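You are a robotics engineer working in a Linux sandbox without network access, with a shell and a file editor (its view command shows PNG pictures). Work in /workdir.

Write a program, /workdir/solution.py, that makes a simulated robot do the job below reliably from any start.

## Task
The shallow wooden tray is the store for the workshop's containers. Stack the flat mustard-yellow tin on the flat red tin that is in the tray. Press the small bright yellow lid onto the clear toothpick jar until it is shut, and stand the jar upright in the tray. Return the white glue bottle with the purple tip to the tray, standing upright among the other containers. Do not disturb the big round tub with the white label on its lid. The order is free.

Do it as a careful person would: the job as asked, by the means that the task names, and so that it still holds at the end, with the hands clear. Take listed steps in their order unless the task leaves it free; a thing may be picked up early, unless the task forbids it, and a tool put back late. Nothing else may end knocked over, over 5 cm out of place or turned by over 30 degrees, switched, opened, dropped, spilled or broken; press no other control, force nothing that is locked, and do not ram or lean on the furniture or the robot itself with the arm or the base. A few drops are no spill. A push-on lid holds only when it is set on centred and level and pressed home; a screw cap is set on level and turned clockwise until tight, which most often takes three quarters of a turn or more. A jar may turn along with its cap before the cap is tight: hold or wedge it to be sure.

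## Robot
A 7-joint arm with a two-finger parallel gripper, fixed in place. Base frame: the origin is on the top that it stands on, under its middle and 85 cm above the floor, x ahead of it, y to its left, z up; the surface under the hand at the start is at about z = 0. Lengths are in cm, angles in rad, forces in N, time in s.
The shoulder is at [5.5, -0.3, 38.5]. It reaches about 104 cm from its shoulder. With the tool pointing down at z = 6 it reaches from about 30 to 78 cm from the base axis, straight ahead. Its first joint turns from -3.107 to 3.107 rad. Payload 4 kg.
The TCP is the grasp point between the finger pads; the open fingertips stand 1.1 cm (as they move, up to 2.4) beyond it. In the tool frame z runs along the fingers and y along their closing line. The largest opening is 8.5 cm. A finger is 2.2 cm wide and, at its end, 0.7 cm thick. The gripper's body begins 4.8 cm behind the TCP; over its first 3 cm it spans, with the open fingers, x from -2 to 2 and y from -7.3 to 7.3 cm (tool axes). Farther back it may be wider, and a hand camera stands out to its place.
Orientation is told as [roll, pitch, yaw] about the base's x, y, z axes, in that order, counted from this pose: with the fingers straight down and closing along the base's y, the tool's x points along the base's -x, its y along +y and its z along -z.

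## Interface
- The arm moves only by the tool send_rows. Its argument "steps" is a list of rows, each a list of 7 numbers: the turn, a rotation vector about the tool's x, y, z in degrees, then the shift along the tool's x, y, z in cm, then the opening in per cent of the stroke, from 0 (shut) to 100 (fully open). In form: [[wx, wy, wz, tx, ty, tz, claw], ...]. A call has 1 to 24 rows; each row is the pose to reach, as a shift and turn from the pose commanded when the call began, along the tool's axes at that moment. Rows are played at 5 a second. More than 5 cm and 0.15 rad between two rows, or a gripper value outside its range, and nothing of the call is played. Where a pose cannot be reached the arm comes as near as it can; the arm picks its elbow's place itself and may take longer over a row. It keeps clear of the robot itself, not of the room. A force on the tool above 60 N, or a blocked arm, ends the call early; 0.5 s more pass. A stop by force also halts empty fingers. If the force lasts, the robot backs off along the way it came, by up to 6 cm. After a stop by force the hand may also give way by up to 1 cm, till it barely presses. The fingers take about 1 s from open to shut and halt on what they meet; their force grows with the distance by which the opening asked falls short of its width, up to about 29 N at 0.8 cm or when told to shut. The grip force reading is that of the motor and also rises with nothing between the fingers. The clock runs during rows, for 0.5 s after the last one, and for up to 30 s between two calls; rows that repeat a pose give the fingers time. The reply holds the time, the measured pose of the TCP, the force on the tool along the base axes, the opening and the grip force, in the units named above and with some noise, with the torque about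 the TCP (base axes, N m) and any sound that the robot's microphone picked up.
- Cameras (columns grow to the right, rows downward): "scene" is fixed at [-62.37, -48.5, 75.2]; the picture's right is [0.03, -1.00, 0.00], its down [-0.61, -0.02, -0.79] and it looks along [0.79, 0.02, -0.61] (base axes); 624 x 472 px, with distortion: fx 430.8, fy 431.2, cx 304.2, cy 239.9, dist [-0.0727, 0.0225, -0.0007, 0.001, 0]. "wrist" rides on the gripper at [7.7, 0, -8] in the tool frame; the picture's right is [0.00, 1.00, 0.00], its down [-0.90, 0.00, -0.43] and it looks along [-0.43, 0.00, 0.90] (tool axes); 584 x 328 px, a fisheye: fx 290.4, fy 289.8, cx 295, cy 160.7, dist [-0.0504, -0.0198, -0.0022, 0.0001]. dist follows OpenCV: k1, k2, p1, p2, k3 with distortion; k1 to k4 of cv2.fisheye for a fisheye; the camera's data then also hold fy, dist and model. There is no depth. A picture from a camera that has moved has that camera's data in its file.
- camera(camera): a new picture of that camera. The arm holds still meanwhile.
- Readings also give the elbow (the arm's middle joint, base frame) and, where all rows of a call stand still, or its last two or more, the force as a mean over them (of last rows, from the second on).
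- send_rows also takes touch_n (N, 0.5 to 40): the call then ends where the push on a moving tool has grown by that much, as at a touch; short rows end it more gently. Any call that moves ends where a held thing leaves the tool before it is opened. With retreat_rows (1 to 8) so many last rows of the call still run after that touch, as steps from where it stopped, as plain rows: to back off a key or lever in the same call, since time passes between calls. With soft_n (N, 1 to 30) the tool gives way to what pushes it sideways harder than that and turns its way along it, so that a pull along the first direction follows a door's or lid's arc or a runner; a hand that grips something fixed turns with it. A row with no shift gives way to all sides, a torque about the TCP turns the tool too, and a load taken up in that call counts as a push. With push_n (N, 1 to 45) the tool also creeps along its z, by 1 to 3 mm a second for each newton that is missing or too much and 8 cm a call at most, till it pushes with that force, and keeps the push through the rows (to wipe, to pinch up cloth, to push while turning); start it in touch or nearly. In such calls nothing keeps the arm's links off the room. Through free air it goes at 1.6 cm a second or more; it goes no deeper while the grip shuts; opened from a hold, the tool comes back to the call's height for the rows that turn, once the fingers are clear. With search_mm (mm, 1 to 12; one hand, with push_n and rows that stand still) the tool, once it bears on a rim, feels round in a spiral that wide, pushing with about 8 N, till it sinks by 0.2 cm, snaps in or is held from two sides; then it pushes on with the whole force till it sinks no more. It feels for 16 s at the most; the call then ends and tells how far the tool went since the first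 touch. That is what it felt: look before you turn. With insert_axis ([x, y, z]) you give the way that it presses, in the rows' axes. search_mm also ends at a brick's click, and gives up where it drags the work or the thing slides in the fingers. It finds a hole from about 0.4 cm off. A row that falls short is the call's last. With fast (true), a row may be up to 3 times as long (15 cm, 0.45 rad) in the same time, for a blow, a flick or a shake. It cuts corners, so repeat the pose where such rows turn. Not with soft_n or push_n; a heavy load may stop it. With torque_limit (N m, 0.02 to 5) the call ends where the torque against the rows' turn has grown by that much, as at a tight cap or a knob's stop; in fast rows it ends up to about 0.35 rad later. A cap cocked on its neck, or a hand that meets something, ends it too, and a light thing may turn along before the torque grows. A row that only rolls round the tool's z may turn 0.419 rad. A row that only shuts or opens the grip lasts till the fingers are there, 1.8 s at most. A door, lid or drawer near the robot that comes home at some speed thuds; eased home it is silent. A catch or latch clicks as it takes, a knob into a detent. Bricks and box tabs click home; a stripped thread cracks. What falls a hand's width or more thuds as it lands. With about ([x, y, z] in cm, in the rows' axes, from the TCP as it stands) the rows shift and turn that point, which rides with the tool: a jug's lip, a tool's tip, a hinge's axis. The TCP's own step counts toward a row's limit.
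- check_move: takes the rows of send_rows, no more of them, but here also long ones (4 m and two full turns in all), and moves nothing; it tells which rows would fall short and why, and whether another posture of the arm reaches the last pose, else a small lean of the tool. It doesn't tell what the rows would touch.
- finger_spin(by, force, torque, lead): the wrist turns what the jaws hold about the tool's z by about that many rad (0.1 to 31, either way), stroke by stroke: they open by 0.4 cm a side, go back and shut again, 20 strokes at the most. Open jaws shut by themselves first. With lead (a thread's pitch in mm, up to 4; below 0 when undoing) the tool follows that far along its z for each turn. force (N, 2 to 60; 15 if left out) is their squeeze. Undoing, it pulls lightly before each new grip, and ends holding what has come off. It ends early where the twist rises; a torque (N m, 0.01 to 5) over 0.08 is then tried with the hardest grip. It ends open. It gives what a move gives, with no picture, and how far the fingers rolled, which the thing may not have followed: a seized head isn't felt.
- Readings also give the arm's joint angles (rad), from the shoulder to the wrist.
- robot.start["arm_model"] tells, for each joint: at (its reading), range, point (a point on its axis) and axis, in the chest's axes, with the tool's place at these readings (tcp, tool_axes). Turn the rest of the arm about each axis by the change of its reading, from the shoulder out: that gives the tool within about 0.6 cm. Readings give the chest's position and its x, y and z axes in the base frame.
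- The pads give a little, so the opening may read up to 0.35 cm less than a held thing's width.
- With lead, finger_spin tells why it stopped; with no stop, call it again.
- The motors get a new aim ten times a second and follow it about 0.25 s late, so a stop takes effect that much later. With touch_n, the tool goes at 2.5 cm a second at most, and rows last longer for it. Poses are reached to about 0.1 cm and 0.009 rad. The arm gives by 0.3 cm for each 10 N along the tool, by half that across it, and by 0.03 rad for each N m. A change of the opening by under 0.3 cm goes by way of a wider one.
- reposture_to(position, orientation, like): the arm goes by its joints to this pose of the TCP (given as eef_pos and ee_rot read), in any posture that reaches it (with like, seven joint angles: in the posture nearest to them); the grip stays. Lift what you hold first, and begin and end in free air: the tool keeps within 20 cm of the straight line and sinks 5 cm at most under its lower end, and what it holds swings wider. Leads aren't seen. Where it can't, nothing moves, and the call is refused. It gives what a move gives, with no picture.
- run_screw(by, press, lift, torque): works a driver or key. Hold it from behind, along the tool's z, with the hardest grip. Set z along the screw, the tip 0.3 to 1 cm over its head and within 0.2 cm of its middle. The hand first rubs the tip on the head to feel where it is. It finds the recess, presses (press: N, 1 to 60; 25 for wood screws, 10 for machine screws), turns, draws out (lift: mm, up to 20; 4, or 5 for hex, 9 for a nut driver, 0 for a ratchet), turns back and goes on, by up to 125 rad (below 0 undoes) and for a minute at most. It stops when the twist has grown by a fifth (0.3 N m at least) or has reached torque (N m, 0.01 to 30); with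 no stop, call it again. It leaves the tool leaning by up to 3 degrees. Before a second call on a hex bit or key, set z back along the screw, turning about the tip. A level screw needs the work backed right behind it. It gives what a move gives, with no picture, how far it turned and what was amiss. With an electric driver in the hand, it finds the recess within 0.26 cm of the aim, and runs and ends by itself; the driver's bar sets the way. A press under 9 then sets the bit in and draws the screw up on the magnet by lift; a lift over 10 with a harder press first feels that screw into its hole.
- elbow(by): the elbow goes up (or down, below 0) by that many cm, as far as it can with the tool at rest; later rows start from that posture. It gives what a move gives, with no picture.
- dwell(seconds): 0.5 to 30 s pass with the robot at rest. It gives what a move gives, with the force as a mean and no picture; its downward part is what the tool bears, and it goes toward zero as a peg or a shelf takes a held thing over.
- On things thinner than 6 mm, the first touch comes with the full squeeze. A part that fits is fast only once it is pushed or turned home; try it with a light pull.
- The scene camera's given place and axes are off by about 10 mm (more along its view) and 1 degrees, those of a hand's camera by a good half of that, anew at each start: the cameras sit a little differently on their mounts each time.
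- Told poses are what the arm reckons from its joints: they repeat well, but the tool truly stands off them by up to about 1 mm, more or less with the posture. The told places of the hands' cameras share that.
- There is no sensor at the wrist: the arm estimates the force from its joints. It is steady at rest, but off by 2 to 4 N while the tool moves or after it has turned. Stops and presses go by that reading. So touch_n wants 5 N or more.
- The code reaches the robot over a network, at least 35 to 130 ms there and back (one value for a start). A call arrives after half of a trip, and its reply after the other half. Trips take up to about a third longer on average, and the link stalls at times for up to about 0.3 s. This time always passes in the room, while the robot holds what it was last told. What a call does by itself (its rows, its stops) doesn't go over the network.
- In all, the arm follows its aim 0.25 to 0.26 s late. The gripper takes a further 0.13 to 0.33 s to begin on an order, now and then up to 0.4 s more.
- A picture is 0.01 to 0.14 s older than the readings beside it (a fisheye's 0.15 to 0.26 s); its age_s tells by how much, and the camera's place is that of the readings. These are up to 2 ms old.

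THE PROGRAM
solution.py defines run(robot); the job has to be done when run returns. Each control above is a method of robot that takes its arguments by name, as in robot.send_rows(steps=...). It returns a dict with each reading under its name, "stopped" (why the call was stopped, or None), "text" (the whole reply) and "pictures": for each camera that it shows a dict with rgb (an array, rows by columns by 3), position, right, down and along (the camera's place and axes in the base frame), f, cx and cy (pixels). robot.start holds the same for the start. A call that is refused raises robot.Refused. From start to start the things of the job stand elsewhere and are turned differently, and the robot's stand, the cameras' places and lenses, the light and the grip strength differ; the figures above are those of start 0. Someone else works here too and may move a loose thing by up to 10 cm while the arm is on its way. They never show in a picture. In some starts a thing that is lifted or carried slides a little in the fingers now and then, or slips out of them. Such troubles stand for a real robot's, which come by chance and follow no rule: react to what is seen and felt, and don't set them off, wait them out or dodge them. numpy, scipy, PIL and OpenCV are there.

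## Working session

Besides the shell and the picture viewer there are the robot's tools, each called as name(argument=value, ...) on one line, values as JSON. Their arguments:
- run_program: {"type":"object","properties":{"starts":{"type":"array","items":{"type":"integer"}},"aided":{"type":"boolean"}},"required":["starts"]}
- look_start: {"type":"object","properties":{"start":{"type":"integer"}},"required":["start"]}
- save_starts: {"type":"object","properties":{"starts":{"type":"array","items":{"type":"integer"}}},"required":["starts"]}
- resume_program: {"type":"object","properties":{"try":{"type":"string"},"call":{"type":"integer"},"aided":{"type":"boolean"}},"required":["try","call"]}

Start 0 reads:
clock: 0.0
eef_pos: [25.45, -38.35, 34.77]
ee_rot: [-0.002, 0.0, -0.002]
ft_force: [0.0, 0.0, 0.0]
ft_torque: [0.0, 0.0, 0.0]
gripper_width: 8.51
finger_force: 0.1
joint angles: [-1.042, 0.339, 0.086, 1.639, -0.031, 1.162, -2.007]
elbow: [12.6, -12.38, 78.09]
chest position: [0.0, 0.01, 38.5]
chest axes: [[1.0, -0.0002, 0.0], [0.0002, 1.0, 0.0], [0.0, 0.0, 1.0]]
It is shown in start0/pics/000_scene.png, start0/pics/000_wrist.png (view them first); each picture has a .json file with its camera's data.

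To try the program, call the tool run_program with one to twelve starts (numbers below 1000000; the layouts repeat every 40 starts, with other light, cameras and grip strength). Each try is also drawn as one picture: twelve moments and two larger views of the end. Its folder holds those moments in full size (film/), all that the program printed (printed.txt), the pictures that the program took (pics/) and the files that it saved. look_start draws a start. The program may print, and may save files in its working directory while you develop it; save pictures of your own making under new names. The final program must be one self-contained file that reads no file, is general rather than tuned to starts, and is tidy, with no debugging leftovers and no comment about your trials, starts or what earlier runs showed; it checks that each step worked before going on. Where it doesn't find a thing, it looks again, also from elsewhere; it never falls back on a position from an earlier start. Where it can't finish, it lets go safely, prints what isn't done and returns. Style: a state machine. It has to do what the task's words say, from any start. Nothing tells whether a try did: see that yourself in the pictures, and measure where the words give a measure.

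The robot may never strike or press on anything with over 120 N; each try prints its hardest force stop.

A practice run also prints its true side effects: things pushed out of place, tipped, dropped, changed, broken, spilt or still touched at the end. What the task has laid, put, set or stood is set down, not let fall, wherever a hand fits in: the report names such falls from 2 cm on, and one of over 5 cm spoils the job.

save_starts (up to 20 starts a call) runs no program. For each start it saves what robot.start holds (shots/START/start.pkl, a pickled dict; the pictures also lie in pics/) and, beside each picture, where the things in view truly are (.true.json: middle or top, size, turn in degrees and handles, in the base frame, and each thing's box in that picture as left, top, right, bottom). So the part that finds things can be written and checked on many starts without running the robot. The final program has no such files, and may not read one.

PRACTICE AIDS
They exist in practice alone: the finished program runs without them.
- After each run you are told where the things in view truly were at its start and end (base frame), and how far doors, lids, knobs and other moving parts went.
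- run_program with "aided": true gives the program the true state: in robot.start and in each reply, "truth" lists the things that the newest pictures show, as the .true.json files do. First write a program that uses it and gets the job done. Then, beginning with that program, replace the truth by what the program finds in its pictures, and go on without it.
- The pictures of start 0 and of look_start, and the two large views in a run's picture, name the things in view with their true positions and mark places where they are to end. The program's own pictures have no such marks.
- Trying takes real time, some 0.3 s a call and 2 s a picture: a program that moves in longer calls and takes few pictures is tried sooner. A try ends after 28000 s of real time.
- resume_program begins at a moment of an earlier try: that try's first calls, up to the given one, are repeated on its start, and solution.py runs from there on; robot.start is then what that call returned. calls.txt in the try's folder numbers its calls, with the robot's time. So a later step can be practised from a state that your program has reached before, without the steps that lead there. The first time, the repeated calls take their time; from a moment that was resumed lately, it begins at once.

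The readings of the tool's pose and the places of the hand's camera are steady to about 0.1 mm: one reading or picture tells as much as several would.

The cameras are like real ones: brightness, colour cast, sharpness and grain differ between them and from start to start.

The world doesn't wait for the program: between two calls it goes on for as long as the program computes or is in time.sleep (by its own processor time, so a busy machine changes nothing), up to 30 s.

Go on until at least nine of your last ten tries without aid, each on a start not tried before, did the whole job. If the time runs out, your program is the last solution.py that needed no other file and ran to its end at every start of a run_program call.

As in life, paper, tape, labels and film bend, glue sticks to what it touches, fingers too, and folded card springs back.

```bash
cd /workdir && ls -laR . | head -50 && cat start0/pics/*.json; nproc; free -g; python3 -c "import numpy, scipy, cv2, PIL; print(numpy.__version__, scipy.__version__, cv2.__version__, PIL.__version__)"; python3 --version
```

```text
.:
total 16
drwxr-xr-x  4 agent agent 4096 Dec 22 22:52 .
drwxr-xr-x 22 root  root  4096 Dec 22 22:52 ..
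drwxr-xr-x  2 agent agent 4096 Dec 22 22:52 pics
drwxr-xr-x  3 agent agent 4096 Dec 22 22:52 start0

./pics:
total 8
drwxr-xr-x 2 agent agent 4096 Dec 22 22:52 .
drwxr-xr-x 4 agent agent 4096 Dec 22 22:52 ..

./start0:
total 12
drwxr-xr-x 3 agent agent 4096 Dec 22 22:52 .
drwxr-xr-x 4 agent agent 4096 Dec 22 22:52 ..
drwxr-xr-x 2 agent agent 4096 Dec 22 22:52 pics

./start0/pics:
total 716
drwxr-xr-x 2 agent agent   4096 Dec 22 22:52 .
drwxr-xr-x 3 agent agent   4096 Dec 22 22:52 ..
-rw-r--r-- 1 agent agent    273 Jan  1  1970 000_scene.json
-rw-r--r-- 1 agent agent 429600 Jan  1  1970 000_scene.png
-rw-r--r-- 1 agent agent    267 Jan  1  1970 000_wrist.json
-rw-r--r-- 1 agent agent 284210 Jan  1  1970 000_wrist.png
{"position": [-62.37, -48.5, 75.2], "right": [0.0281, -0.9996, 0.0], "down": [-0.6094, -0.0172, -0.7926], "along": [0.7923, 0.0223, -0.6097], "f": 430.8, "cx": 304.2, "cy": 239.9, "fy": 431.2, "dist": [-0.0727, 0.0225, -0.0007, 0.001, 0], "model": "radial", "age_s": 0.049}{"position": [17.77, -38.24, 42.77], "right": [0.0021, 1.0, -0.0016], "down": [0.9029, -0.0012, 0.43], "along": [0.43, -0.0023, -0.9029], "f": 290.4, "cx": 295.0, "cy": 160.7, "fy": 289.8, "dist": [-0.0504, -0.0198, -0.0022, 0.0001], "model": "fisheye", "age_s": 0.2}2
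               total        used        free      shared  buff/cache   available
Mem:               3           0           3           0           0           3
Swap:              0           0           0
2.3.5 1.16.1 4.12.0 12.3.0
Python 3.13.15
```

View /workdir/start0/pics/000_scene.png

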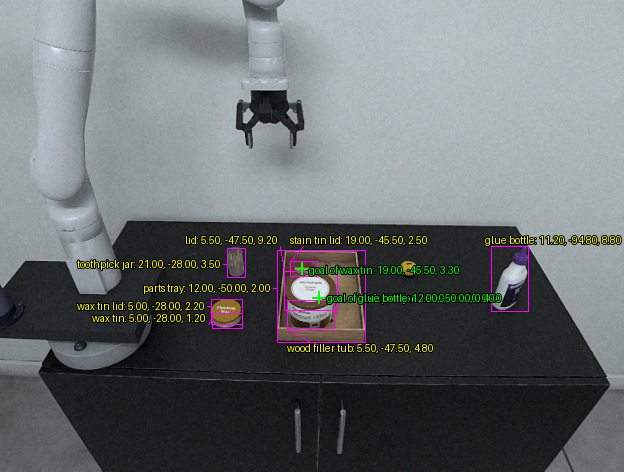

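View /workdir/start0/pics/000_wrist.png

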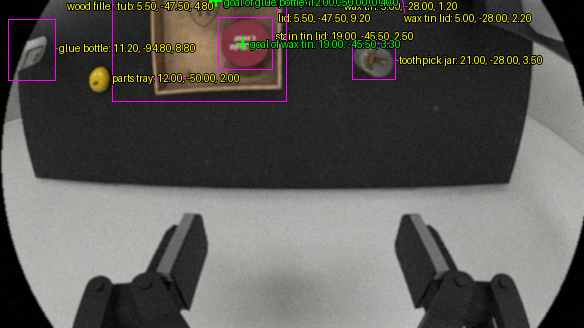

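save_starts(starts=[0,1,2,3,4,5,6,7,8,9,10,11,12,13,14,15,16,17,18,19])

```text
shots/0: start.pkl, pics/000_scene.true.json, pics/000_wrist.true.json
shots/1: start.pkl, pics/000_scene.true.json, pics/000_wrist.true.json
shots/2: start.pkl, pics/000_scene.true.json, pics/000_wrist.true.json
shots/3: start.pkl, pics/000_scene.true.json, pics/000_wrist.true.json
shots/4: start.pkl, pics/000_scene.true.json, pics/000_wrist.true.json
shots/5: start.pkl, pics/000_scene.true.json, pics/000_wrist.true.json
shots/6: start.pkl, pics/000_scene.true.json, pics/000_wrist.true.json
shots/7: start.pkl, pics/000_scene.true.json, pics/000_wrist.true.json
shots/8: start.pkl, pics/000_scene.true.json, pics/000_wrist.true.json
shots/9: start.pkl, pics/000_scene.true.json, pics/000_wrist.true.json
shots/10: start.pkl, pics/000_scene.true.json, pics/000_wrist.true.json
shots/11: start.pkl, pics/000_scene.true.json, pics/000_wrist.true.json
shots/12: start.pkl, pics/000_scene.true.json, pics/000_wrist.true.json
shots/13: start.pkl, pics/000_scene.true.json, pics/000_wrist.true.json
shots/14: start.pkl, pics/000_scene.true.json, pics/000_wrist.true.json
shots/15: start.pkl, pics/000_scene.true.json, pics/000_wrist.true.json
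shots/16: start.pkl, pics/000_scene.true.json, pics/000_wrist.true.json
shots/17: start.pkl, pics/000_scene.true.json, pics/000_wrist.true.json
shots/18: start.pkl, pics/000_scene.true.json, pics/000_wrist.true.json
shots/19: start.pkl, pics/000_scene.true.json, pics/000_wrist.true.json
```

```bash
cd /workdir && ls -R shots/0; cat shots/0/pics/000_scene.true.json; echo; cat shots/0/pics/000_wrist.true.json; python3 -c "
import pickle
d=pickle.load(open('shots/0/start.pkl','rb'))
for k,v in d.items():
    if k=='pictures':
        for c,p in v.items():
            print(c,{a:(b.shape if hasattr(b,'shape') else b) for a,b in p.items()})
    else: print(k,':',v)
"
```

```text
shots/0:
pics
start.pkl

shots/0/pics:
000_scene.json
000_scene.png
000_scene.true.json
000_wrist.json
000_wrist.png
000_wrist.true.json
{"time_s": 0.0, "things": [{"name": "wax tin", "centre": [5.0, -28.0, 1.2], "size": [6.8, 6.8, 2.4], "yaw": -90.0, "tilt": 0, "foot_top_z": [0.0, 2.4], "box": [212, 313, 242, 328]}, {"name": "toothpick jar", "centre": [21.0, -28.0, 3.5], "size": [4.0, 4.0, 7.0], "yaw": -90.0, "tilt": 0, "foot_top_z": [0.0, 7.0], "box": [227, 248, 245, 277]}, {"name": "parts tray", "top": [12.0, -50.0, 0.4], "size": [17.4, 25.4], "yaw": -90.0}, {"name": "glue bottle", "centre": [11.2, -94.8, 8.8], "size": [6.6, 4.2, 17.5], "yaw": -56.0, "tilt": 0, "foot_top_z": [0.0, 17.5], "box": [491, 246, 528, 311]}, {"name": "wood filler tub", "centre": [5.5, -47.5, 4.8], "size": [11.0, 11.0, 8.9], "yaw": -90.0, "tilt": 0, "foot_top_z": [0.4, 9.3], "box": [287, 300, 334, 328]}, {"name": "stain tin lid", "centre": [19.0, -45.5, 2.5], "size": [7.2, 7.2, 0.9], "yaw": -90.0, "tilt": 0, "foot_top_z": [2.1, 3.0], "box": [290, 261, 317, 276]}, {"name": "lid", "centre": [5.5, -47.5, 9.2], "size": [11.8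, 11.8, 1.0], "yaw": -90.0, "tilt": 0, "foot_top_z": [8.7, 9.7], "box": [284, 271, 337, 310]}, {"name": "parts tray", "centre": [12.0, -50.0, 2.0], "size": [19.0, 27.0, 4.0], "yaw": -90.0, "tilt": 0, "foot_top_z": [0.0, 4.0], "box": [277, 250, 365, 342]}, {"name": "wax tin lid", "centre": [5.0, -28.0, 2.2], "size": [7.2, 7.2, 0.9], "yaw": -90.0, "tilt": 0, "foot_top_z": [1.7, 2.6], "box": [211, 299, 242, 324]}]}
{"time_s": 0.0, "things": [{"name": "wax tin", "centre": [5.0, -28.0, 1.2], "size": [6.8, 6.8, 2.4], "yaw": -90.0, "tilt": 0, "foot_top_z": [0.0, 2.4], "box": [344, -47, 375, -20]}, {"name": "toothpick jar", "centre": [21.0, -28.0, 3.5], "size": [4.0, 4.0, 7.0], "yaw": -90.0, "tilt": 0, "foot_top_z": [0.0, 7.0], "box": [352, 43, 395, 79]}, {"name": "parts tray", "top": [12.0, -50.0, 0.4], "size": [17.4, 25.4], "yaw": -90.0}, {"name": "glue bottle", "centre": [11.2, -94.8, 8.8], "size": [6.6, 4.2, 17.5], "yaw": -56.0, "tilt": 0, "foot_top_z": [0.0, 17.5], "box": [8, 19, 55, 80]}, {"name": "wood filler tub", "centre": [5.5, -47.5, 4.8], "size": [11.0, 11.0, 8.9], "yaw": -90.0, "tilt": 0, "foot_top_z": [0.4, 9.3], "box": [220, -48, 268, -10]}, {"name": "stain tin lid", "centre": [19.0, -45.5, 2.5], "size": [7.2, 7.2, 0.9], "yaw": -90.0, "tilt": 0, "foot_top_z": [2.1, 3.0], "box": [218, 17, 272, 69]}, {"name": "lid", "centre": [5.5, -47.5, 9.2], "size": [11.8, 11.8, 1.0], "yaw": -90.0, "tilt": 0, "foot_top_z": [8.7, 9.7], "box": [162, -94, 274, -3]}, {"name": "parts tray", "centre": [12.0, -50.0, 2.0], "size": [19.0, 27.0, 4.0], "yaw": -90.0, "tilt": 0, "foot_top_z": [0.0, 4.0], "box": [112, -87, 286, 101]}, {"name": "wax tin lid", "centre": [5.0, -28.0, 2.2], "size": [7.2, 7.2, 0.9], "yaw": -90.0, "tilt": 0, "foot_top_z": [1.7, 2.6], "box": [342, -66, 400, -17]}]}stopped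 : None
text : clock: 0.0
eef_pos: [25.45, -38.35, 34.77]
ee_rot: [-0.002, 0.0, -0.002]
ft_force: [0.0, 0.0, 0.0]
ft_torque: [0.0, 0.0, 0.0]
gripper_width: 8.51
finger_force: 0.1
joint angles: [-1.042, 0.339, 0.086, 1.639, -0.031, 1.162, -2.007]
elbow: [12.6, -12.38, 78.09]
chest position: [0.0, 0.01, 38.5]
chest axes: [[1.0, -0.0002, 0.0], [0.0002, 1.0, 0.0], [0.0, 0.0, 1.0]]
clock : 0.0
eef_pos : [25.45, -38.35, 34.77]
ee_rot : [-0.002, 0.0, -0.002]
ft_force : [0.0, 0.0, 0.0]
ft_torque : [0.0, 0.0, 0.0]
gripper_width : 8.51
finger_force : 0.1
joint angles : [-1.042, 0.339, 0.086, 1.639, -0.031, 1.162, -2.007]
elbow : [12.6, -12.38, 78.09]
chest position : [0.0, 0.01, 38.5]
chest axes : [[1.0, -0.0002, 0.0], [0.0002, 1.0, 0.0], [0.0, 0.0, 1.0]]
scene {'position': (3,), 'right': (3,), 'down': (3,), 'along': (3,), 'f': 430.8, 'cx': 304.2, 'cy': 239.9, 'fy': 431.2, 'dist': (5,), 'model': 'radial', 'age_s': 0.049, 'rgb': (472, 624, 3)}
wrist {'position': (3,), 'right': (3,), 'down': (3,), 'along': (3,), 'f': 290.4, 'cx': 295.0, 'cy': 160.7, 'fy': 289.8, 'dist': (4,), 'model': 'fisheye', 'age_s': 0.2, 'rgb': (328, 584, 3)}
arm_model : {'at': [-1.04179, 0.33912, 0.08587, 1.63852, -0.03089, 1.16326, -2.00783], 'range': [[-3.05433, 3.05433], [-2.19911, 2.19911], [-3.05433, 3.05433], [0.03491, 2.53073], [-3.05433, 3.05433], [-2.04204, 2.04204], [-3.05433, 3.05433]], 'point': [[6.0, 0.0, -12.83], [5.54, -0.27, 0.0], [8.52, -6.64, 19.84], [12.63, -12.4, 39.66], [21.28, -29.49, 31.42], [25.41, -38.31, 27.24], [25.44, -38.33, 10.5]], 'axis': [[0.0, 0.0, 1.0], [0.8633, 0.5047, 0.0], [-0.1679, 0.2872, -0.943], [0.9009, 0.433, -0.0285], [-0.3879, 0.833, 0.3946], [0.9065, 0.4221, -0.0001], [-0.0007, 0.0018, 1.0]], 'slides': [False, False, False, False, False, False, False], 'tcp': [25.45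, -38.35, -3.71], 'tool_axes': [[-1.0, 0.0012, -0.0007], [0.0012, 1.0, -0.0018], [0.0007, -0.0018, -1.0]]}
```

save_starts(starts=[20,21,22,23,24,25,26,27,28,29,30,31,32,33,34,35,36,37,38,39])

```text
shots/20: start.pkl, pics/000_scene.true.json, pics/000_wrist.true.json
shots/21: start.pkl, pics/000_scene.true.json, pics/000_wrist.true.json
shots/22: start.pkl, pics/000_scene.true.json, pics/000_wrist.true.json
shots/23: start.pkl, pics/000_scene.true.json, pics/000_wrist.true.json
shots/24: start.pkl, pics/000_scene.true.json, pics/000_wrist.true.json
shots/25: start.pkl, pics/000_scene.true.json, pics/000_wrist.true.json
shots/26: start.pkl, pics/000_scene.true.json, pics/000_wrist.true.json
shots/27: start.pkl, pics/000_scene.true.json, pics/000_wrist.true.json
shots/28: start.pkl, pics/000_scene.true.json, pics/000_wrist.true.json
shots/29: start.pkl, pics/000_scene.true.json, pics/000_wrist.true.json
shots/30: start.pkl, pics/000_scene.true.json, pics/000_wrist.true.json
shots/31: start.pkl, pics/000_scene.true.json, pics/000_wrist.true.json
shots/32: start.pkl, pics/000_scene.true.json, pics/000_wrist.true.json
shots/33: start.pkl, pics/000_scene.true.json, pics/000_wrist.true.json
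shots/34: start.pkl, pics/000_scene.true.json, pics/000_wrist.true.json
shots/35: start.pkl, pics/000_scene.true.json, pics/000_wrist.true.json
shots/36: start.pkl, pics/000_scene.true.json, pics/000_wrist.true.json
shots/37: start.pkl, pics/000_scene.true.json, pics/000_wrist.true.json
shots/38: start.pkl, pics/000_scene.true.json, pics/000_wrist.true.json
shots/39: start.pkl, pics/000_scene.true.json, pics/000_wrist.true.json
```

```bash
cd /workdir && cat > mont.py <<'EOF'
import pickle, json, sys, numpy as np, cv2
def load(s): return pickle.load(open(f'shots/{s}/start.pkl','rb'))
def truth(s):
    T={}
    for c in ('wrist','scene'):
        for t in json.load(open(f'shots/{s}/pics/000_{c}.true.json'))['things']:
            if 'centre' in t: T[t['name']]=t
    return T
if __name__=='__main__':
    for s in range(20):
        T=truth(s); d=load(s)
        print(s,d['eef_pos'],d['ee_rot'], np.round(d['pictures']['scene']['position'],1), np.round(d['pictures']['scene']['along'],2), d['pictures']['scene']['f'])
        for k,t in sorted(T.items()): print('    ',k,t['centre'],t['size'],t['yaw'],t['tilt'])
EOF
python3 mont.py
```

```text
0 [25.45, -38.35, 34.77] [-0.002, 0.0, -0.002] [-62.4 -48.5  75.2] [ 0.79  0.02 -0.61] 430.8
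     glue bottle [11.2, -94.8, 8.8] [6.6, 4.2, 17.5] -56.0 0
     lid [5.5, -47.5, 9.2] [11.8, 11.8, 1.0] -90.0 0
     parts tray [12.0, -50.0, 2.0] [19.0, 27.0, 4.0] -90.0 0
     stain tin lid [19.0, -45.5, 2.5] [7.2, 7.2, 0.9] -90.0 0
     toothpick jar [21.0, -28.0, 3.5] [4.0, 4.0, 7.0] -90.0 0
     wax tin [5.0, -28.0, 1.2] [6.8, 6.8, 2.4] -90.0 0
     wax tin lid [5.0, -28.0, 2.2] [7.2, 7.2, 0.9] -90.0 0
     wood filler tub [5.5, -47.5, 4.8] [11.0, 11.0, 8.9] -90.0 0
1 [-16.16, -46.73, 29.39] [0.0, 0.0, 0.0] [   0.9 -144.5  139.6] [ 0.04  0.64 -0.76] 593.3
     glue bottle [10.7, -76.3, 8.8] [6.6, 4.2, 17.5] 48.0 0
     lid [0.5, -42.5, 9.2] [11.8, 11.8, 1.0] -90.0 0
     parts tray [7.0, -45.0, 2.0] [19.0, 27.0, 4.0] -90.0 0
     stain tin [14.0, -40.5, 1.6] [6.8, 6.8, 2.4] -90.0 0
     stain tin lid [14.0, -40.5, 2.5] [7.2, 7.2, 0.9] -90.0 0
     toothpick jar [16.0, -23.0, 3.5] [4.0, 4.0, 7.0] -90.0 0
     wax tin [0.0, -23.0, 1.2] [6.8, 6.8, 2.4] -90.0 0
     wax tin lid [0.0, -23.0, 2.2] [7.2, 7.2, 0.9] -90.0 0
     wood filler tub [0.5, -42.5, 4.8] [11.0, 11.0, 8.9] -90.0 0
2 [14.36, -50.31, 31.85] [0.0, 0.0, -0.002] [-45.4 -20.   85.6] [ 0.61 -0.22 -0.76] 527.4
     glue bottle [12.3, -87.9, 8.8] [6.6, 4.2, 17.5] 147.0 0
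     lid [0.5, -47.5, 9.2] [11.8, 11.8, 1.0] -90.0 0
     parts tray [7.0, -50.0, 2.0] [19.0, 27.0, 4.0] -90.0 0
     stain tin [14.0, -45.5, 1.6] [6.8, 6.8, 2.4] -90.0 0
     stain tin lid [14.0, -45.5, 2.5] [7.2, 7.2, 0.9] -90.0 0
     toothpick jar [16.0, -28.0, 3.5] [4.0, 4.0, 7.0] -90.0 0
     toothpick jar lid [17.0, -73.0, 1.4] [4.4, 4.3, 2.7] -90.0 0
     wax tin [0.0, -28.0, 1.2] [6.8, 6.8, 2.4] -90.0 0
     wax tin lid [0.0, -28.0, 2.2] [7.2, 7.2, 0.9] -90.0 0
     wood filler tub [0.5, -47.5, 4.8] [11.0, 11.0, 8.9] -90.0 0
3 [14.96, -42.32, 28.62] [0.0, -0.002, 0.0] [-92.1   0.   84.9] [ 0.79 -0.3  -0.54] 593.3
     glue bottle [11.2, -89.0, 8.8] [6.6, 4.2, 17.5] -51.0 0
     lid [0.5, -42.5, 9.2] [11.8, 11.8, 1.0] -90.0 0
     parts tray [7.0, -45.0, 2.0] [19.0, 27.0, 4.0] -90.0 0
     stain tin [14.0, -40.5, 1.6] [6.8, 6.8, 2.4] -90.0 0
     stain tin lid [14.0, -40.5, 2.5] [7.2, 7.2, 0.9] -90.0 0
     toothpick jar [16.0, -23.0, 3.5] [4.0, 4.0, 7.0] -90.0 0
     toothpick jar lid [17.0, -68.0, 1.4] [4.4, 4.3, 2.7] -90.0 0
     wax tin [0.0, -23.0, 1.2] [6.8, 6.8, 2.4] -90.0 0
     wax tin lid [0.0, -23.0, 2.2] [7.2, 7.2, 0.9] -90.0 0
     wood filler tub [0.5, -42.5, 4.8] [11.0, 11.0, 8.9] -90.0 0
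4 [10.18, -48.44, 26.04] [0.0, 0.0, 0.001] [  45.9 -105.8   77. ] [-0.1   0.72 -0.69] 475.3
     glue bottle [57.5, -71.6, 8.8] [6.6, 4.2, 17.5] -137.0 0
     lid [34.0, -33.2, 9.2] [11.8, 11.8, 1.0] -45.0 0
     parts tray [40.3, -30.4, 2.0] [19.0, 27.0, 4.0] -45.0 0
     stain tin [42.1, -22.3, 1.6] [6.8, 6.8, 2.4] -45.0 0
     toothpick jar [31.1, -8.5, 3.5] [4.0, 4.0, 7.0] -45.0 0
     wax tin [19.8, -19.8, 1.2] [6.8, 6.8, 2.4] -45.0 0
     wax tin lid [19.8, -19.8, 2.2] [7.2, 7.2, 0.9] -45.0 0
     wood filler tub [34.0, -33.2, 4.8] [11.0, 11.0, 8.9] -45.0 0
5 [14.82, -44.53, 34.0] [0.0, 0.0, 0.0] [  64.9 -105.1  100.9] [-0.26  0.67 -0.69] 593.3
     glue bottle [39.5, -50.8, 8.8] [6.6, 4.2, 17.5] 29.0 0
     lid [34.0, -33.2, 9.2] [11.8, 11.8, 1.0] -45.0 0
     parts tray [40.3, -30.4, 2.0] [19.0, 27.0, 4.0] -45.0 0
     stain tin [42.1, -22.3, 1.6] [6.8, 6.8, 2.4] -45.0 0
     toothpick jar [31.1, -8.5, 3.5] [4.0, 4.0, 7.0] -45.0 0
     wax tin [19.8, -19.8, 1.2] [6.8, 6.8, 2.4] -45.0 0
     wax tin lid [19.8, -19.8, 2.2] [7.2, 7.2, 0.9] -45.0 0
     wood filler tub [34.0, -33.2, 4.8] [11.0, 11.0, 8.9] -45.0 0
6 [34.91, -25.29, 29.86] [0.002, 0.002, 0.002] [-60.1 -30.5  62.9] [ 0.84 -0.1  -0.54] 460.7
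     glue bottle [10.8, -83.8, 8.8] [6.6, 4.2, 17.5] 23.0 0
     lid [5.5, -47.5, 9.2] [11.8, 11.8, 1.0] -90.0 0
     parts tray [12.0, -50.0, 2.0] [19.0, 27.0, 4.0] -90.0 0
     stain tin [19.0, -45.5, 1.6] [6.8, 6.8, 2.4] -90.0 0
     stain tin lid [19.0, -45.5, 2.5] [7.2, 7.2, 0.9] -90.0 0
     toothpick [20.2, -28.4, 3.5] [0.2, 0.2, 6.3] -122.0 14
     toothpick jar [21.0, -28.0, 3.5] [4.0, 4.0, 7.0] -90.0 0
     wax tin [5.0, -28.0, 1.2] [6.8, 6.8, 2.4] -90.0 0
     wax tin lid [5.0, -28.0, 2.2] [7.2, 7.2, 0.9] -90.0 0
     wood filler tub [5.5, -47.5, 4.8] [11.0, 11.0, 8.9] -90.0 0
7 [51.86, -16.35, 32.34] [-0.002, -0.001, 0.0] [ 16.1 -80.   86.1] [ 0.22  0.56 -0.8 ] 468.6
     glue bottle [56.0, -66.0, 8.8] [6.6, 4.2, 17.5] -50.0 0
     lid [34.0, -33.2, 9.2] [11.8, 11.8, 1.0] -45.0 0
     parts tray [40.3, -30.4, 2.0] [19.0, 27.0, 4.0] -45.0 0
     stain tin [42.1, -22.3, 1.6] [6.8, 6.8, 2.4] -45.0 0
     stain tin lid [42.1, -22.3, 2.5] [7.2, 7.2, 0.9] -45.0 0
     toothpick [29.9, -7.9, 3.6] [0.2, 0.2, 6.3] 50.0 0
     toothpick jar [31.1, -8.5, 3.5] [4.0, 4.0, 7.0] -45.0 0
     toothpick jar lid [63.7, -39.6, 1.4] [4.4, 4.3, 2.7] -45.0 0
     wax tin [19.8, -19.8, 1.2] [6.8, 6.8, 2.4] -45.0 0
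     wax tin lid [19.8, -19.8, 2.2] [7.2, 7.2, 0.9] -45.0 0
     wood filler tub [34.0, -33.2, 4.8] [11.0, 11.0, 8.9] -45.0 0
8 [-7.99, -45.29, 26.12] [0.0, 0.0, 0.0] [ -22.2 -117.9   99.9] [ 0.35  0.62 -0.7 ] 593.3
     glue bottle [7.3, -67.4, 8.8] [6.6, 4.2, 17.5] 126.0 0
     lid [5.5, -47.5, 9.2] [11.8, 11.8, 1.0] -90.0 0
     parts tray [12.0, -50.0, 2.0] [19.0, 27.0, 4.0] -90.0 0
     stain tin [19.0, -45.5, 1.6] [6.8, 6.8, 2.4] -90.0 0
     stain tin lid [19.0, -45.5, 2.5] [7.2, 7.2, 0.9] -90.0 0
     toothpick jar [21.0, -28.0, 3.5] [4.0, 4.0, 7.0] -90.0 0
     wax tin [5.0, -28.0, 1.2] [6.8, 6.8, 2.4] -90.0 0
     wax tin lid [5.0, -28.0, 2.2] [7.2, 7.2, 0.9] -90.0 0
     wood filler tub [5.5, -47.5, 4.8] [11.0, 11.0, 8.9] -90.0 0
9 [31.79, -20.09, 29.68] [0.0, 0.0, 0.0] [-21.7 -92.1  83.6] [ 0.38  0.55 -0.75] 558.2
     glue bottle [17.2, -78.7, 8.8] [6.6, 4.2, 17.5] 142.0 0
     lid [0.5, -42.5, 9.2] [11.8, 11.8, 1.0] -90.0 0
     stain tin [14.0, -40.5, 1.6] [6.8, 6.8, 2.4] -90.0 0
     stain tin lid [14.0, -40.5, 2.5] [7.2, 7.2, 0.9] -90.0 0
     toothpick [15.2, -23.4, 3.5] [0.2, 0.2, 6.3] -122.0 14
     toothpick jar [16.0, -23.0, 3.5] [4.0, 4.0, 7.0] -90.0 0
     wax tin [0.0, -23.0, 1.2] [6.8, 6.8, 2.4] -90.0 0
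     wax tin lid [0.0, -23.0, 2.2] [7.2, 7.2, 0.9] -90.0 0
     wood filler tub [0.5, -42.5, 4.8] [11.0, 11.0, 8.9] -90.0 0
10 [-15.99, -44.03, 27.16] [0.0, 0.0, -0.001] [ 27.3 -82.8  80.5] [-0.28  0.53 -0.8 ] 429.6
     glue bottle [0.3, -62.0, 8.8] [6.6, 4.2, 17.5] -49.0 0
     lid [0.5, -42.5, 9.2] [11.8, 11.8, 1.0] -90.0 0
     parts tray [7.0, -45.0, 2.0] [19.0, 27.0, 4.0] -90.0 0
     stain tin [14.0, -40.5, 1.6] [6.8, 6.8, 2.4] -90.0 0
     stain tin lid [14.0, -40.5, 2.5] [7.2, 7.2, 0.9] -90.0 0
     toothpick jar [16.0, -23.0, 3.5] [4.0, 4.0, 7.0] -90.0 0
     wax tin [0.0, -23.0, 1.2] [6.8, 6.8, 2.4] -90.0 0
     wax tin lid [0.0, -23.0, 2.2] [7.2, 7.2, 0.9] -90.0 0
     wood filler tub [0.5, -42.5, 4.8] [11.0, 11.0, 8.9] -90.0 0
11 [19.59, -41.64, 32.16] [0.0, 0.0, 0.0] [ 89.9 -82.3  59.5] [-0.63  0.54 -0.56] 512.6
     glue bottle [65.5, -54.4, 8.8] [6.6, 4.2, 17.5] 35.0 0
     lid [30.4, -36.8, 9.2] [11.8, 11.8, 1.0] -45.0 0
     parts tray [36.8, -33.9, 2.0] [19.0, 27.0, 4.0] -45.0 0
     stain tin [38.5, -25.8, 1.6] [6.8, 6.8, 2.4] -45.0 0
     stain tin lid [38.5, -25.8, 2.5] [7.2, 7.2, 0.9] -45.0 0
     toothpick jar [27.6, -12.0, 3.5] [4.0, 4.0, 7.0] -45.0 0
     wax tin [16.3, -23.3, 1.2] [6.8, 6.8, 2.4] -45.0 0
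     wax tin lid [16.3, -23.3, 2.2] [7.2, 7.2, 0.9] -45.0 0
     wood filler tub [30.4, -36.8, 4.8] [11.0, 11.0, 8.9] -45.0 0
12 [49.17, -13.7, 34.92] [0.002, -0.002, 0.0] [ -0.2 -75.4  78.9] [ 0.42  0.58 -0.69] 440.7
     glue bottle [54.6, -62.1, 8.8] [6.6, 4.2, 17.5] 136.0 0
     lid [34.0, -33.2, 9.2] [11.8, 11.8, 1.0] -45.0 0
     parts tray [40.3, -30.4, 2.0] [19.0, 27.0, 4.0] -45.0 0
     stain tin lid [42.1, -22.3, 2.5] [7.2, 7.2, 0.9] -45.0 0
     toothpick jar [31.1, -8.5, 3.5] [4.0, 4.0, 7.0] -45.0 0
     toothpick jar lid [63.7, -39.6, 1.4] [4.4, 4.3, 2.7] -45.0 0
     wax tin [19.8, -19.8, 1.2] [6.8, 6.8, 2.4] -45.0 0
     wax tin lid [19.8, -19.8, 2.2] [7.2, 7.2, 0.9] -45.0 0
     wood filler tub [34.0, -33.2, 4.8] [11.0, 11.0, 8.9] -45.0 0
13 [49.04, -8.66, 34.05] [0.0, -0.002, 0.0] [-63.3 -61.7  75.7] [ 0.8   0.32 -0.5 ] 593.3
     glue bottle [35.5, -57.3, 8.8] [6.6, 4.2, 17.5] 143.0 0
     lid [30.4, -36.8, 9.2] [11.8, 11.8, 1.0] -45.0 0
     parts tray [36.8, -33.9, 2.0] [19.0, 27.0, 4.0] -45.0 0
     stain tin [38.5, -25.8, 1.6] [6.8, 6.8, 2.4] -45.0 0
     stain tin lid [38.5, -25.8, 2.5] [7.2, 7.2, 0.9] -45.0 0
     toothpick [26.9, -13.1, 3.5] [0.2, 0.2, 6.3] -168.0 14
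     toothpick jar [27.6, -12.0, 3.5] [4.0, 4.0, 7.0] -45.0 0
     wax tin [16.3, -23.3, 1.2] [6.8, 6.8, 2.4] -45.0 0
     wood filler tub [30.4, -36.8, 4.8] [11.0, 11.0, 8.9] -45.0 0
14 [32.28, -28.03, 27.16] [0.0, 0.0, 0.0] [-17.7 -91.4 106. ] [ 0.42  0.54 -0.73] 593.3
     glue bottle [51.5, -61.6, 8.8] [6.6, 4.2, 17.5] 5.0 0
     lid [34.0, -33.2, 9.2] [11.8, 11.8, 1.0] -45.0 0
     parts tray [40.3, -30.4, 2.0] [19.0, 27.0, 4.0] -45.0 0
     stain tin [42.1, -22.3, 1.6] [6.8, 6.8, 2.4] -45.0 0
     stain tin lid [42.1, -22.3, 2.5] [7.2, 7.2, 0.9] -45.0 0
     toothpick [30.7, -7.4, 3.5] [0.2, 0.2, 6.3] 18.0 7
     toothpick jar [31.1, -8.5, 3.5] [4.0, 4.0, 7.0] -45.0 0
     toothpick jar lid [63.7, -39.6, 1.4] [4.4, 4.3, 2.7] -45.0 0
     wax tin [19.8, -19.8, 1.2] [6.8, 6.8, 2.4] -45.0 0
     wax tin lid [19.8, -19.8, 2.2] [7.2, 7.2, 0.9] -45.0 0
     wood filler tub [34.0, -33.2, 4.8] [11.0, 11.0, 8.9] -45.0 0
15 [-12.64, -43.15, 31.15] [-0.002, 0.0, 0.0] [  25.3 -108.1   62.1] [-0.23  0.76 -0.61] 498.5
     glue bottle [4.5, -74.5, 8.8] [6.6, 4.2, 17.5] -42.0 0
     lid [5.5, -47.5, 9.2] [11.8, 11.8, 1.0] -90.0 0
     parts tray [12.0, -50.0, 2.0] [19.0, 27.0, 4.0] -90.0 0
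     stain tin [19.0, -45.5, 1.6] [6.8, 6.8, 2.4] -90.0 0
     stain tin lid [19.0, -45.5, 2.5] [7.2, 7.2, 0.9] -90.0 0
     toothpick jar [21.0, -28.0, 3.5] [4.0, 4.0, 7.0] -90.0 0
     wax tin [5.0, -28.0, 1.2] [6.8, 6.8, 2.4] -90.0 0
     wax tin lid [5.0, -28.0, 2.2] [7.2, 7.2, 0.9] -90.0 0
     wood filler tub [5.5, -47.5, 4.8] [11.0, 11.0, 8.9] -90.0 0
16 [29.22, -23.65, 35.04] [-0.002, 0.0, 0.002] [-38.2 -62.1  91. ] [ 0.57  0.26 -0.78] 448.3
     glue bottle [14.8, -82.1, 8.8] [6.6, 4.2, 17.5] 2.0 0
     lid [0.5, -42.5, 9.2] [11.8, 11.8, 1.0] -90.0 0
     stain tin [14.0, -40.5, 1.6] [6.8, 6.8, 2.4] -90.0 0
     stain tin lid [14.0, -40.5, 2.5] [7.2, 7.2, 0.9] -90.0 0
     toothpick jar [16.0, -23.0, 3.5] [4.0, 4.0, 7.0] -90.0 0
     wax tin [0.0, -23.0, 1.2] [6.8, 6.8, 2.4] -90.0 0
     wax tin lid [0.0, -23.0, 2.2] [7.2, 7.2, 0.9] -90.0 0
     wood filler tub [0.5, -42.5, 4.8] [11.0, 11.0, 8.9] -90.0 0
17 [30.19, -22.45, 33.93] [0.0, 0.0, 0.0] [-52.6 -36.3  78.8] [ 0.72 -0.03 -0.69] 465.4
     glue bottle [12.0, -83.3, 8.8] [6.6, 4.2, 17.5] -16.0 0
     stain tin [14.0, -45.5, 1.6] [6.8, 6.8, 2.4] -90.0 0
     stain tin lid [14.0, -45.5, 2.5] [7.2, 7.2, 0.9] -90.0 0
     toothpick jar [16.0, -28.0, 3.5] [4.0, 4.0, 7.0] -90.0 0
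     wax tin [0.0, -28.0, 1.2] [6.8, 6.8, 2.4] -90.0 0
     wax tin lid [0.0, -28.0, 2.2] [7.2, 7.2, 0.9] -90.0 0
     wood filler tub [0.5, -47.5, 4.8] [11.0, 11.0, 8.9] -90.0 0
18 [38.35, -36.47, 32.2] [0.0, 0.0, 0.0] [-33.2 -65.   91.3] [ 0.5   0.23 -0.83] 464.5
     glue bottle [0.1, -85.6, 8.8] [6.6, 4.2, 17.5] 139.0 0
     lid [5.5, -47.5, 9.2] [11.8, 11.8, 1.0] -90.0 0
     parts tray [12.0, -50.0, 2.0] [19.0, 27.0, 4.0] -90.0 0
     stain tin [19.0, -45.5, 1.6] [6.8, 6.8, 2.4] -90.0 0
     stain tin lid [19.0, -45.5, 2.5] [7.2, 7.2, 0.9] -90.0 0
     toothpick [20.5, -27.2, 3.6] [0.2, 0.2, 6.3] 114.0 0
     toothpick jar [21.0, -28.0, 3.5] [4.0, 4.0, 7.0] -90.0 0
     wax tin [5.0, -28.0, 1.2] [6.8, 6.8, 2.4] -90.0 0
     wood filler tub [5.5, -47.5, 4.8] [11.0, 11.0, 8.9] -90.0 0
19 [-1.27, -45.99, 28.05] [0.0, 0.0, 0.0] [-51.  -37.   74.5] [ 0.73  0.02 -0.68] 506.3
     glue bottle [30.3, -77.3, 8.8] [6.6, 4.2, 17.5] 115.0 0
     lid [5.5, -47.5, 9.2] [11.8, 11.8, 1.0] -90.0 0
     parts tray [12.0, -50.0, 2.0] [19.0, 27.0, 4.0] -90.0 0
     stain tin [19.0, -45.5, 1.6] [6.8, 6.8, 2.4] -90.0 0
     stain tin lid [19.0, -45.5, 2.5] [7.2, 7.2, 0.9] -90.0 0
     toothpick [20.2, -27.9, 3.6] [0.2, 0.2, 6.3] -105.0 5
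     toothpick jar [21.0, -28.0, 3.5] [4.0, 4.0, 7.0] -90.0 0
     toothpick jar lid [22.0, -73.0, 1.4] [4.4, 4.3, 2.7] -90.0 0
     wax tin [5.0, -28.0, 1.2] [6.8, 6.8, 2.4] -90.0 0
     wax tin lid [5.0, -28.0, 2.2] [7.2, 7.2, 0.9] -90.0 0
     wood filler tub [5.5, -47.5, 4.8] [11.0, 11.0, 8.9] -90.0 0
```

```bash
cd /workdir && mkdir -p v && cat > m2.py <<'EOF'
from mont import *
for g in range(4):
    ims=[]
    for s in range(g*10,g*10+10):
        d=load(s); im=d['pictures']['scene']['rgb'][:,:,::-1].copy()
        if g==0: print(im.shape, d['pictures']['wrist']['rgb'].shape, d['pictures']['wrist']['f'])
        im=cv2.resize(im,(624,472)); cv2.putText(im,str(s),(5,25),0,0.9,(0,0,255),2); ims.append(im)
    ims+= [np.zeros_like(ims[0])]*2
    cv2.imwrite(f'v/scene{g}.png',np.vstack([np.hstack(ims[i*3:i*3+3]) for i in range(4)]))
for s in range(40):
    T=truth(s); d=load(s)
    g=lambda n: (T[n]['centre'][:2],T[n]['yaw']) if n in T else None
    print(s,d['eef_pos'],'tub',g('wood filler tub'),'glue',g('glue bottle'),'lid',g('toothpick jar lid'),'jar',g('toothpick jar'),'wax',g('wax tin'), set(T)-{'wood filler tub','glue bottle','toothpick jar lid','toothpick jar','wax tin','wax tin lid','lid','parts tray','stain tin','stain tin lid','toothpick'})
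EOF
python3 m2.py
```

```text
(472, 624, 3) (328, 584, 3) 290.4
(472, 624, 3) (328, 584, 3) 290.4
(472, 624, 3) (328, 584, 3) 290.4
(472, 624, 3) (328, 584, 3) 290.4
(472, 624, 3) (328, 584, 3) 290.4
(472, 624, 3) (328, 584, 3) 290.4
(472, 624, 3) (328, 584, 3) 290.4
(472, 624, 3) (328, 584, 3) 290.4
(472, 624, 3) (328, 584, 3) 290.4
(472, 624, 3) (328, 584, 3) 290.4
0 [25.45, -38.35, 34.77] tub ([5.5, -47.5], -90.0) glue ([11.2, -94.8], -56.0) lid None jar ([21.0, -28.0], -90.0) wax ([5.0, -28.0], -90.0) set()
1 [-16.16, -46.73, 29.39] tub ([0.5, -42.5], -90.0) glue ([10.7, -76.3], 48.0) lid None jar ([16.0, -23.0], -90.0) wax ([0.0, -23.0], -90.0) set()
2 [14.36, -50.31, 31.85] tub ([0.5, -47.5], -90.0) glue ([12.3, -87.9], 147.0) lid ([17.0, -73.0], -90.0) jar ([16.0, -28.0], -90.0) wax ([0.0, -28.0], -90.0) set()
3 [14.96, -42.32, 28.62] tub ([0.5, -42.5], -90.0) glue ([11.2, -89.0], -51.0) lid ([17.0, -68.0], -90.0) jar ([16.0, -23.0], -90.0) wax ([0.0, -23.0], -90.0) set()
4 [10.18, -48.44, 26.04] tub ([34.0, -33.2], -45.0) glue ([57.5, -71.6], -137.0) lid None jar ([31.1, -8.5], -45.0) wax ([19.8, -19.8], -45.0) set()
5 [14.82, -44.53, 34.0] tub ([34.0, -33.2], -45.0) glue ([39.5, -50.8], 29.0) lid None jar ([31.1, -8.5], -45.0) wax ([19.8, -19.8], -45.0) set()
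6 [34.91, -25.29, 29.86] tub ([5.5, -47.5], -90.0) glue ([10.8, -83.8], 23.0) lid None jar ([21.0, -28.0], -90.0) wax ([5.0, -28.0], -90.0) set()
7 [51.86, -16.35, 32.34] tub ([34.0, -33.2], -45.0) glue ([56.0, -66.0], -50.0) lid ([63.7, -39.6], -45.0) jar ([31.1, -8.5], -45.0) wax ([19.8, -19.8], -45.0) set()
8 [-7.99, -45.29, 26.12] tub ([5.5, -47.5], -90.0) glue ([7.3, -67.4], 126.0) lid None jar ([21.0, -28.0], -90.0) wax ([5.0, -28.0], -90.0) set()
9 [31.79, -20.09, 29.68] tub ([0.5, -42.5], -90.0) glue ([17.2, -78.7], 142.0) lid None jar ([16.0, -23.0], -90.0) wax ([0.0, -23.0], -90.0) set()
10 [-15.99, -44.03, 27.16] tub ([0.5, -42.5], -90.0) glue ([0.3, -62.0], -49.0) lid None jar ([16.0, -23.0], -90.0) wax ([0.0, -23.0], -90.0) set()
11 [19.59, -41.64, 32.16] tub ([30.4, -36.8], -45.0) glue ([65.5, -54.4], 35.0) lid None jar ([27.6, -12.0], -45.0) wax ([16.3, -23.3], -45.0) set()
12 [49.17, -13.7, 34.92] tub ([34.0, -33.2], -45.0) glue ([54.6, -62.1], 136.0) lid ([63.7, -39.6], -45.0) jar ([31.1, -8.5], -45.0) wax ([19.8, -19.8], -45.0) set()
13 [49.04, -8.66, 34.05] tub ([30.4, -36.8], -45.0) glue ([35.5, -57.3], 143.0) lid None jar ([27.6, -12.0], -45.0) wax ([16.3, -23.3], -45.0) set()
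14 [32.28, -28.03, 27.16] tub ([34.0, -33.2], -45.0) glue ([51.5, -61.6], 5.0) lid ([63.7, -39.6], -45.0) jar ([31.1, -8.5], -45.0) wax ([19.8, -19.8], -45.0) set()
15 [-12.64, -43.15, 31.15] tub ([5.5, -47.5], -90.0) glue ([4.5, -74.5], -42.0) lid None jar ([21.0, -28.0], -90.0) wax ([5.0, -28.0], -90.0) set()
16 [29.22, -23.65, 35.04] tub ([0.5, -42.5], -90.0) glue ([14.8, -82.1], 2.0) lid None jar ([16.0, -23.0], -90.0) wax ([0.0, -23.0], -90.0) set()
17 [30.19, -22.45, 33.93] tub ([0.5, -47.5], -90.0) glue ([12.0, -83.3], -16.0) lid None jar ([16.0, -28.0], -90.0) wax ([0.0, -28.0], -90.0) set()
18 [38.35, -36.47, 32.2] tub ([5.5, -47.5], -90.0) glue ([0.1, -85.6], 139.0) lid None jar ([21.0, -28.0], -90.0) wax ([5.0, -28.0], -90.0) set()
19 [-1.27, -45.99, 28.05] tub ([5.5, -47.5], -90.0) glue ([30.3, -77.3], 115.0) lid ([22.0, -73.0], -90.0) jar ([21.0, -28.0], -90.0) wax ([5.0, -28.0], -90.0) set()
20 [37.17, 5.83, 29.82] tub ([34.0, -33.2], -45.0) glue ([54.3, -65.7], -161.0) lid None jar ([31.1, -8.5], -45.0) wax ([19.8, -19.8], -45.0) set()
21 [54.14, -23.35, 27.69] tub ([30.4, -36.8], -45.0) glue ([47.0, -63.1], 168.0) lid ([60.1, -43.1], -45.0) jar ([27.6, -12.0], -45.0) wax ([16.3, -23.3], -45.0) set()
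22 [32.57, -18.76, 35.38] tub ([0.5, -47.5], -90.0) glue ([22.0, -84.6], -171.0) lid None jar ([16.0, -28.0], -90.0) wax ([0.0, -28.0], -90.0) set()
23 [9.06, -44.51, 33.42] tub ([5.5, -42.5], -90.0) glue ([1.7, -85.2], -32.0) lid ([22.0, -68.0], -90.0) jar ([21.0, -23.0], -90.0) wax ([5.0, -23.0], -90.0) set()
24 [18.17, -49.08, 28.77] tub ([33.9, -33.2], -45.0) glue ([55.4, -65.3], 148.0) lid None jar ([31.1, -8.5], -45.0) wax ([19.8, -19.8], -45.0) set()
25 [8.18, -45.22, 32.61] tub ([30.4, -36.8], -45.0) glue ([37.9, -62.3], -74.0) lid None jar ([27.6, -12.0], -45.0) wax ([16.3, -23.3], -45.0) set()
26 [-7.0, -45.42, 26.43] tub ([0.5, -47.5], -90.0) glue ([22.4, -84.0], -28.0) lid ([17.0, -73.0], -90.0) jar ([16.0, -28.0], -90.0) wax ([0.0, -28.0], -90.0) set()
27 [17.9, -51.29, 26.51] tub ([34.0, -33.2], -45.0) glue ([74.1, -64.7], 104.0) lid None jar ([31.1, -8.5], -45.0) wax ([19.8, -19.8], -45.0) set()
28 [11.33, -45.74, 31.38] tub ([34.0, -33.2], -45.0) glue ([61.3, -71.8], 156.0) lid None jar ([31.1, -8.5], -45.0) wax ([19.8, -19.8], -45.0) set()
29 [53.95, -6.77, 28.77] tub ([34.0, -33.2], -45.0) glue ([46.3, -54.4], 160.0) lid None jar ([31.1, -8.5], -45.0) wax ([19.8, -19.8], -45.0) set()
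30 [31.96, -19.75, 34.54] tub ([0.5, -42.5], -90.0) glue ([13.7, -76.1], 154.0) lid None jar ([16.0, -23.0], -90.0) wax ([0.0, -23.0], -90.0) set()
31 [29.87, -37.24, 35.33] tub ([5.5, -47.5], -90.0) glue ([-0.5, -66.1], 160.0) lid None jar ([21.0, -28.0], -90.0) wax ([5.0, -28.0], -90.0) set()
32 [29.71, -36.92, 27.68] tub ([34.0, -33.2], -45.0) glue ([56.0, -62.6], -56.0) lid ([63.7, -39.6], -45.0) jar ([31.1, -8.5], -45.0) wax ([19.8, -19.8], -45.0) set()
33 [46.0, 1.36, 27.85] tub ([34.0, -33.2], -45.0) glue ([48.2, -66.5], 130.0) lid None jar ([31.1, -8.5], -45.0) wax ([19.8, -19.8], -45.0) set()
34 [47.39, -26.53, 31.92] tub ([34.0, -33.2], -45.0) glue ([44.4, -57.8], 161.0) lid ([63.7, -39.6], -45.0) jar ([31.1, -8.5], -45.0) wax ([19.8, -19.8], -45.0) set()
35 [29.53, -45.55, 30.18] tub ([0.5, -47.5], -90.0) glue ([4.3, -72.5], -166.0) lid ([17.0, -73.0], -90.0) jar ([16.0, -28.0], -90.0) wax ([0.0, -28.0], -90.0) set()
36 [-22.08, -41.07, 35.4] tub ([0.5, -47.5], -90.0) glue ([12.3, -80.4], -159.0) lid None jar ([16.0, -28.0], -90.0) wax ([0.0, -28.0], -90.0) set()
37 [45.93, -2.34, 29.35] tub ([34.0, -33.2], -45.0) glue ([49.4, -66.0], -50.0) lid None jar ([31.1, -8.5], -45.0) wax ([19.8, -19.8], -45.0) set()
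38 [-4.99, -42.96, 30.7] tub ([0.5, -47.5], -90.0) glue ([9.7, -98.3], -129.0) lid None jar ([16.0, -28.0], -90.0) wax ([0.0, -28.0], -90.0) set()
39 [-17.02, -41.85, 29.26] tub ([5.5, -47.5], -90.0) glue ([2.7, -64.1], -159.0) lid None jar ([21.0, -28.0], -90.0) wax ([5.0, -28.0], -90.0) set()
```

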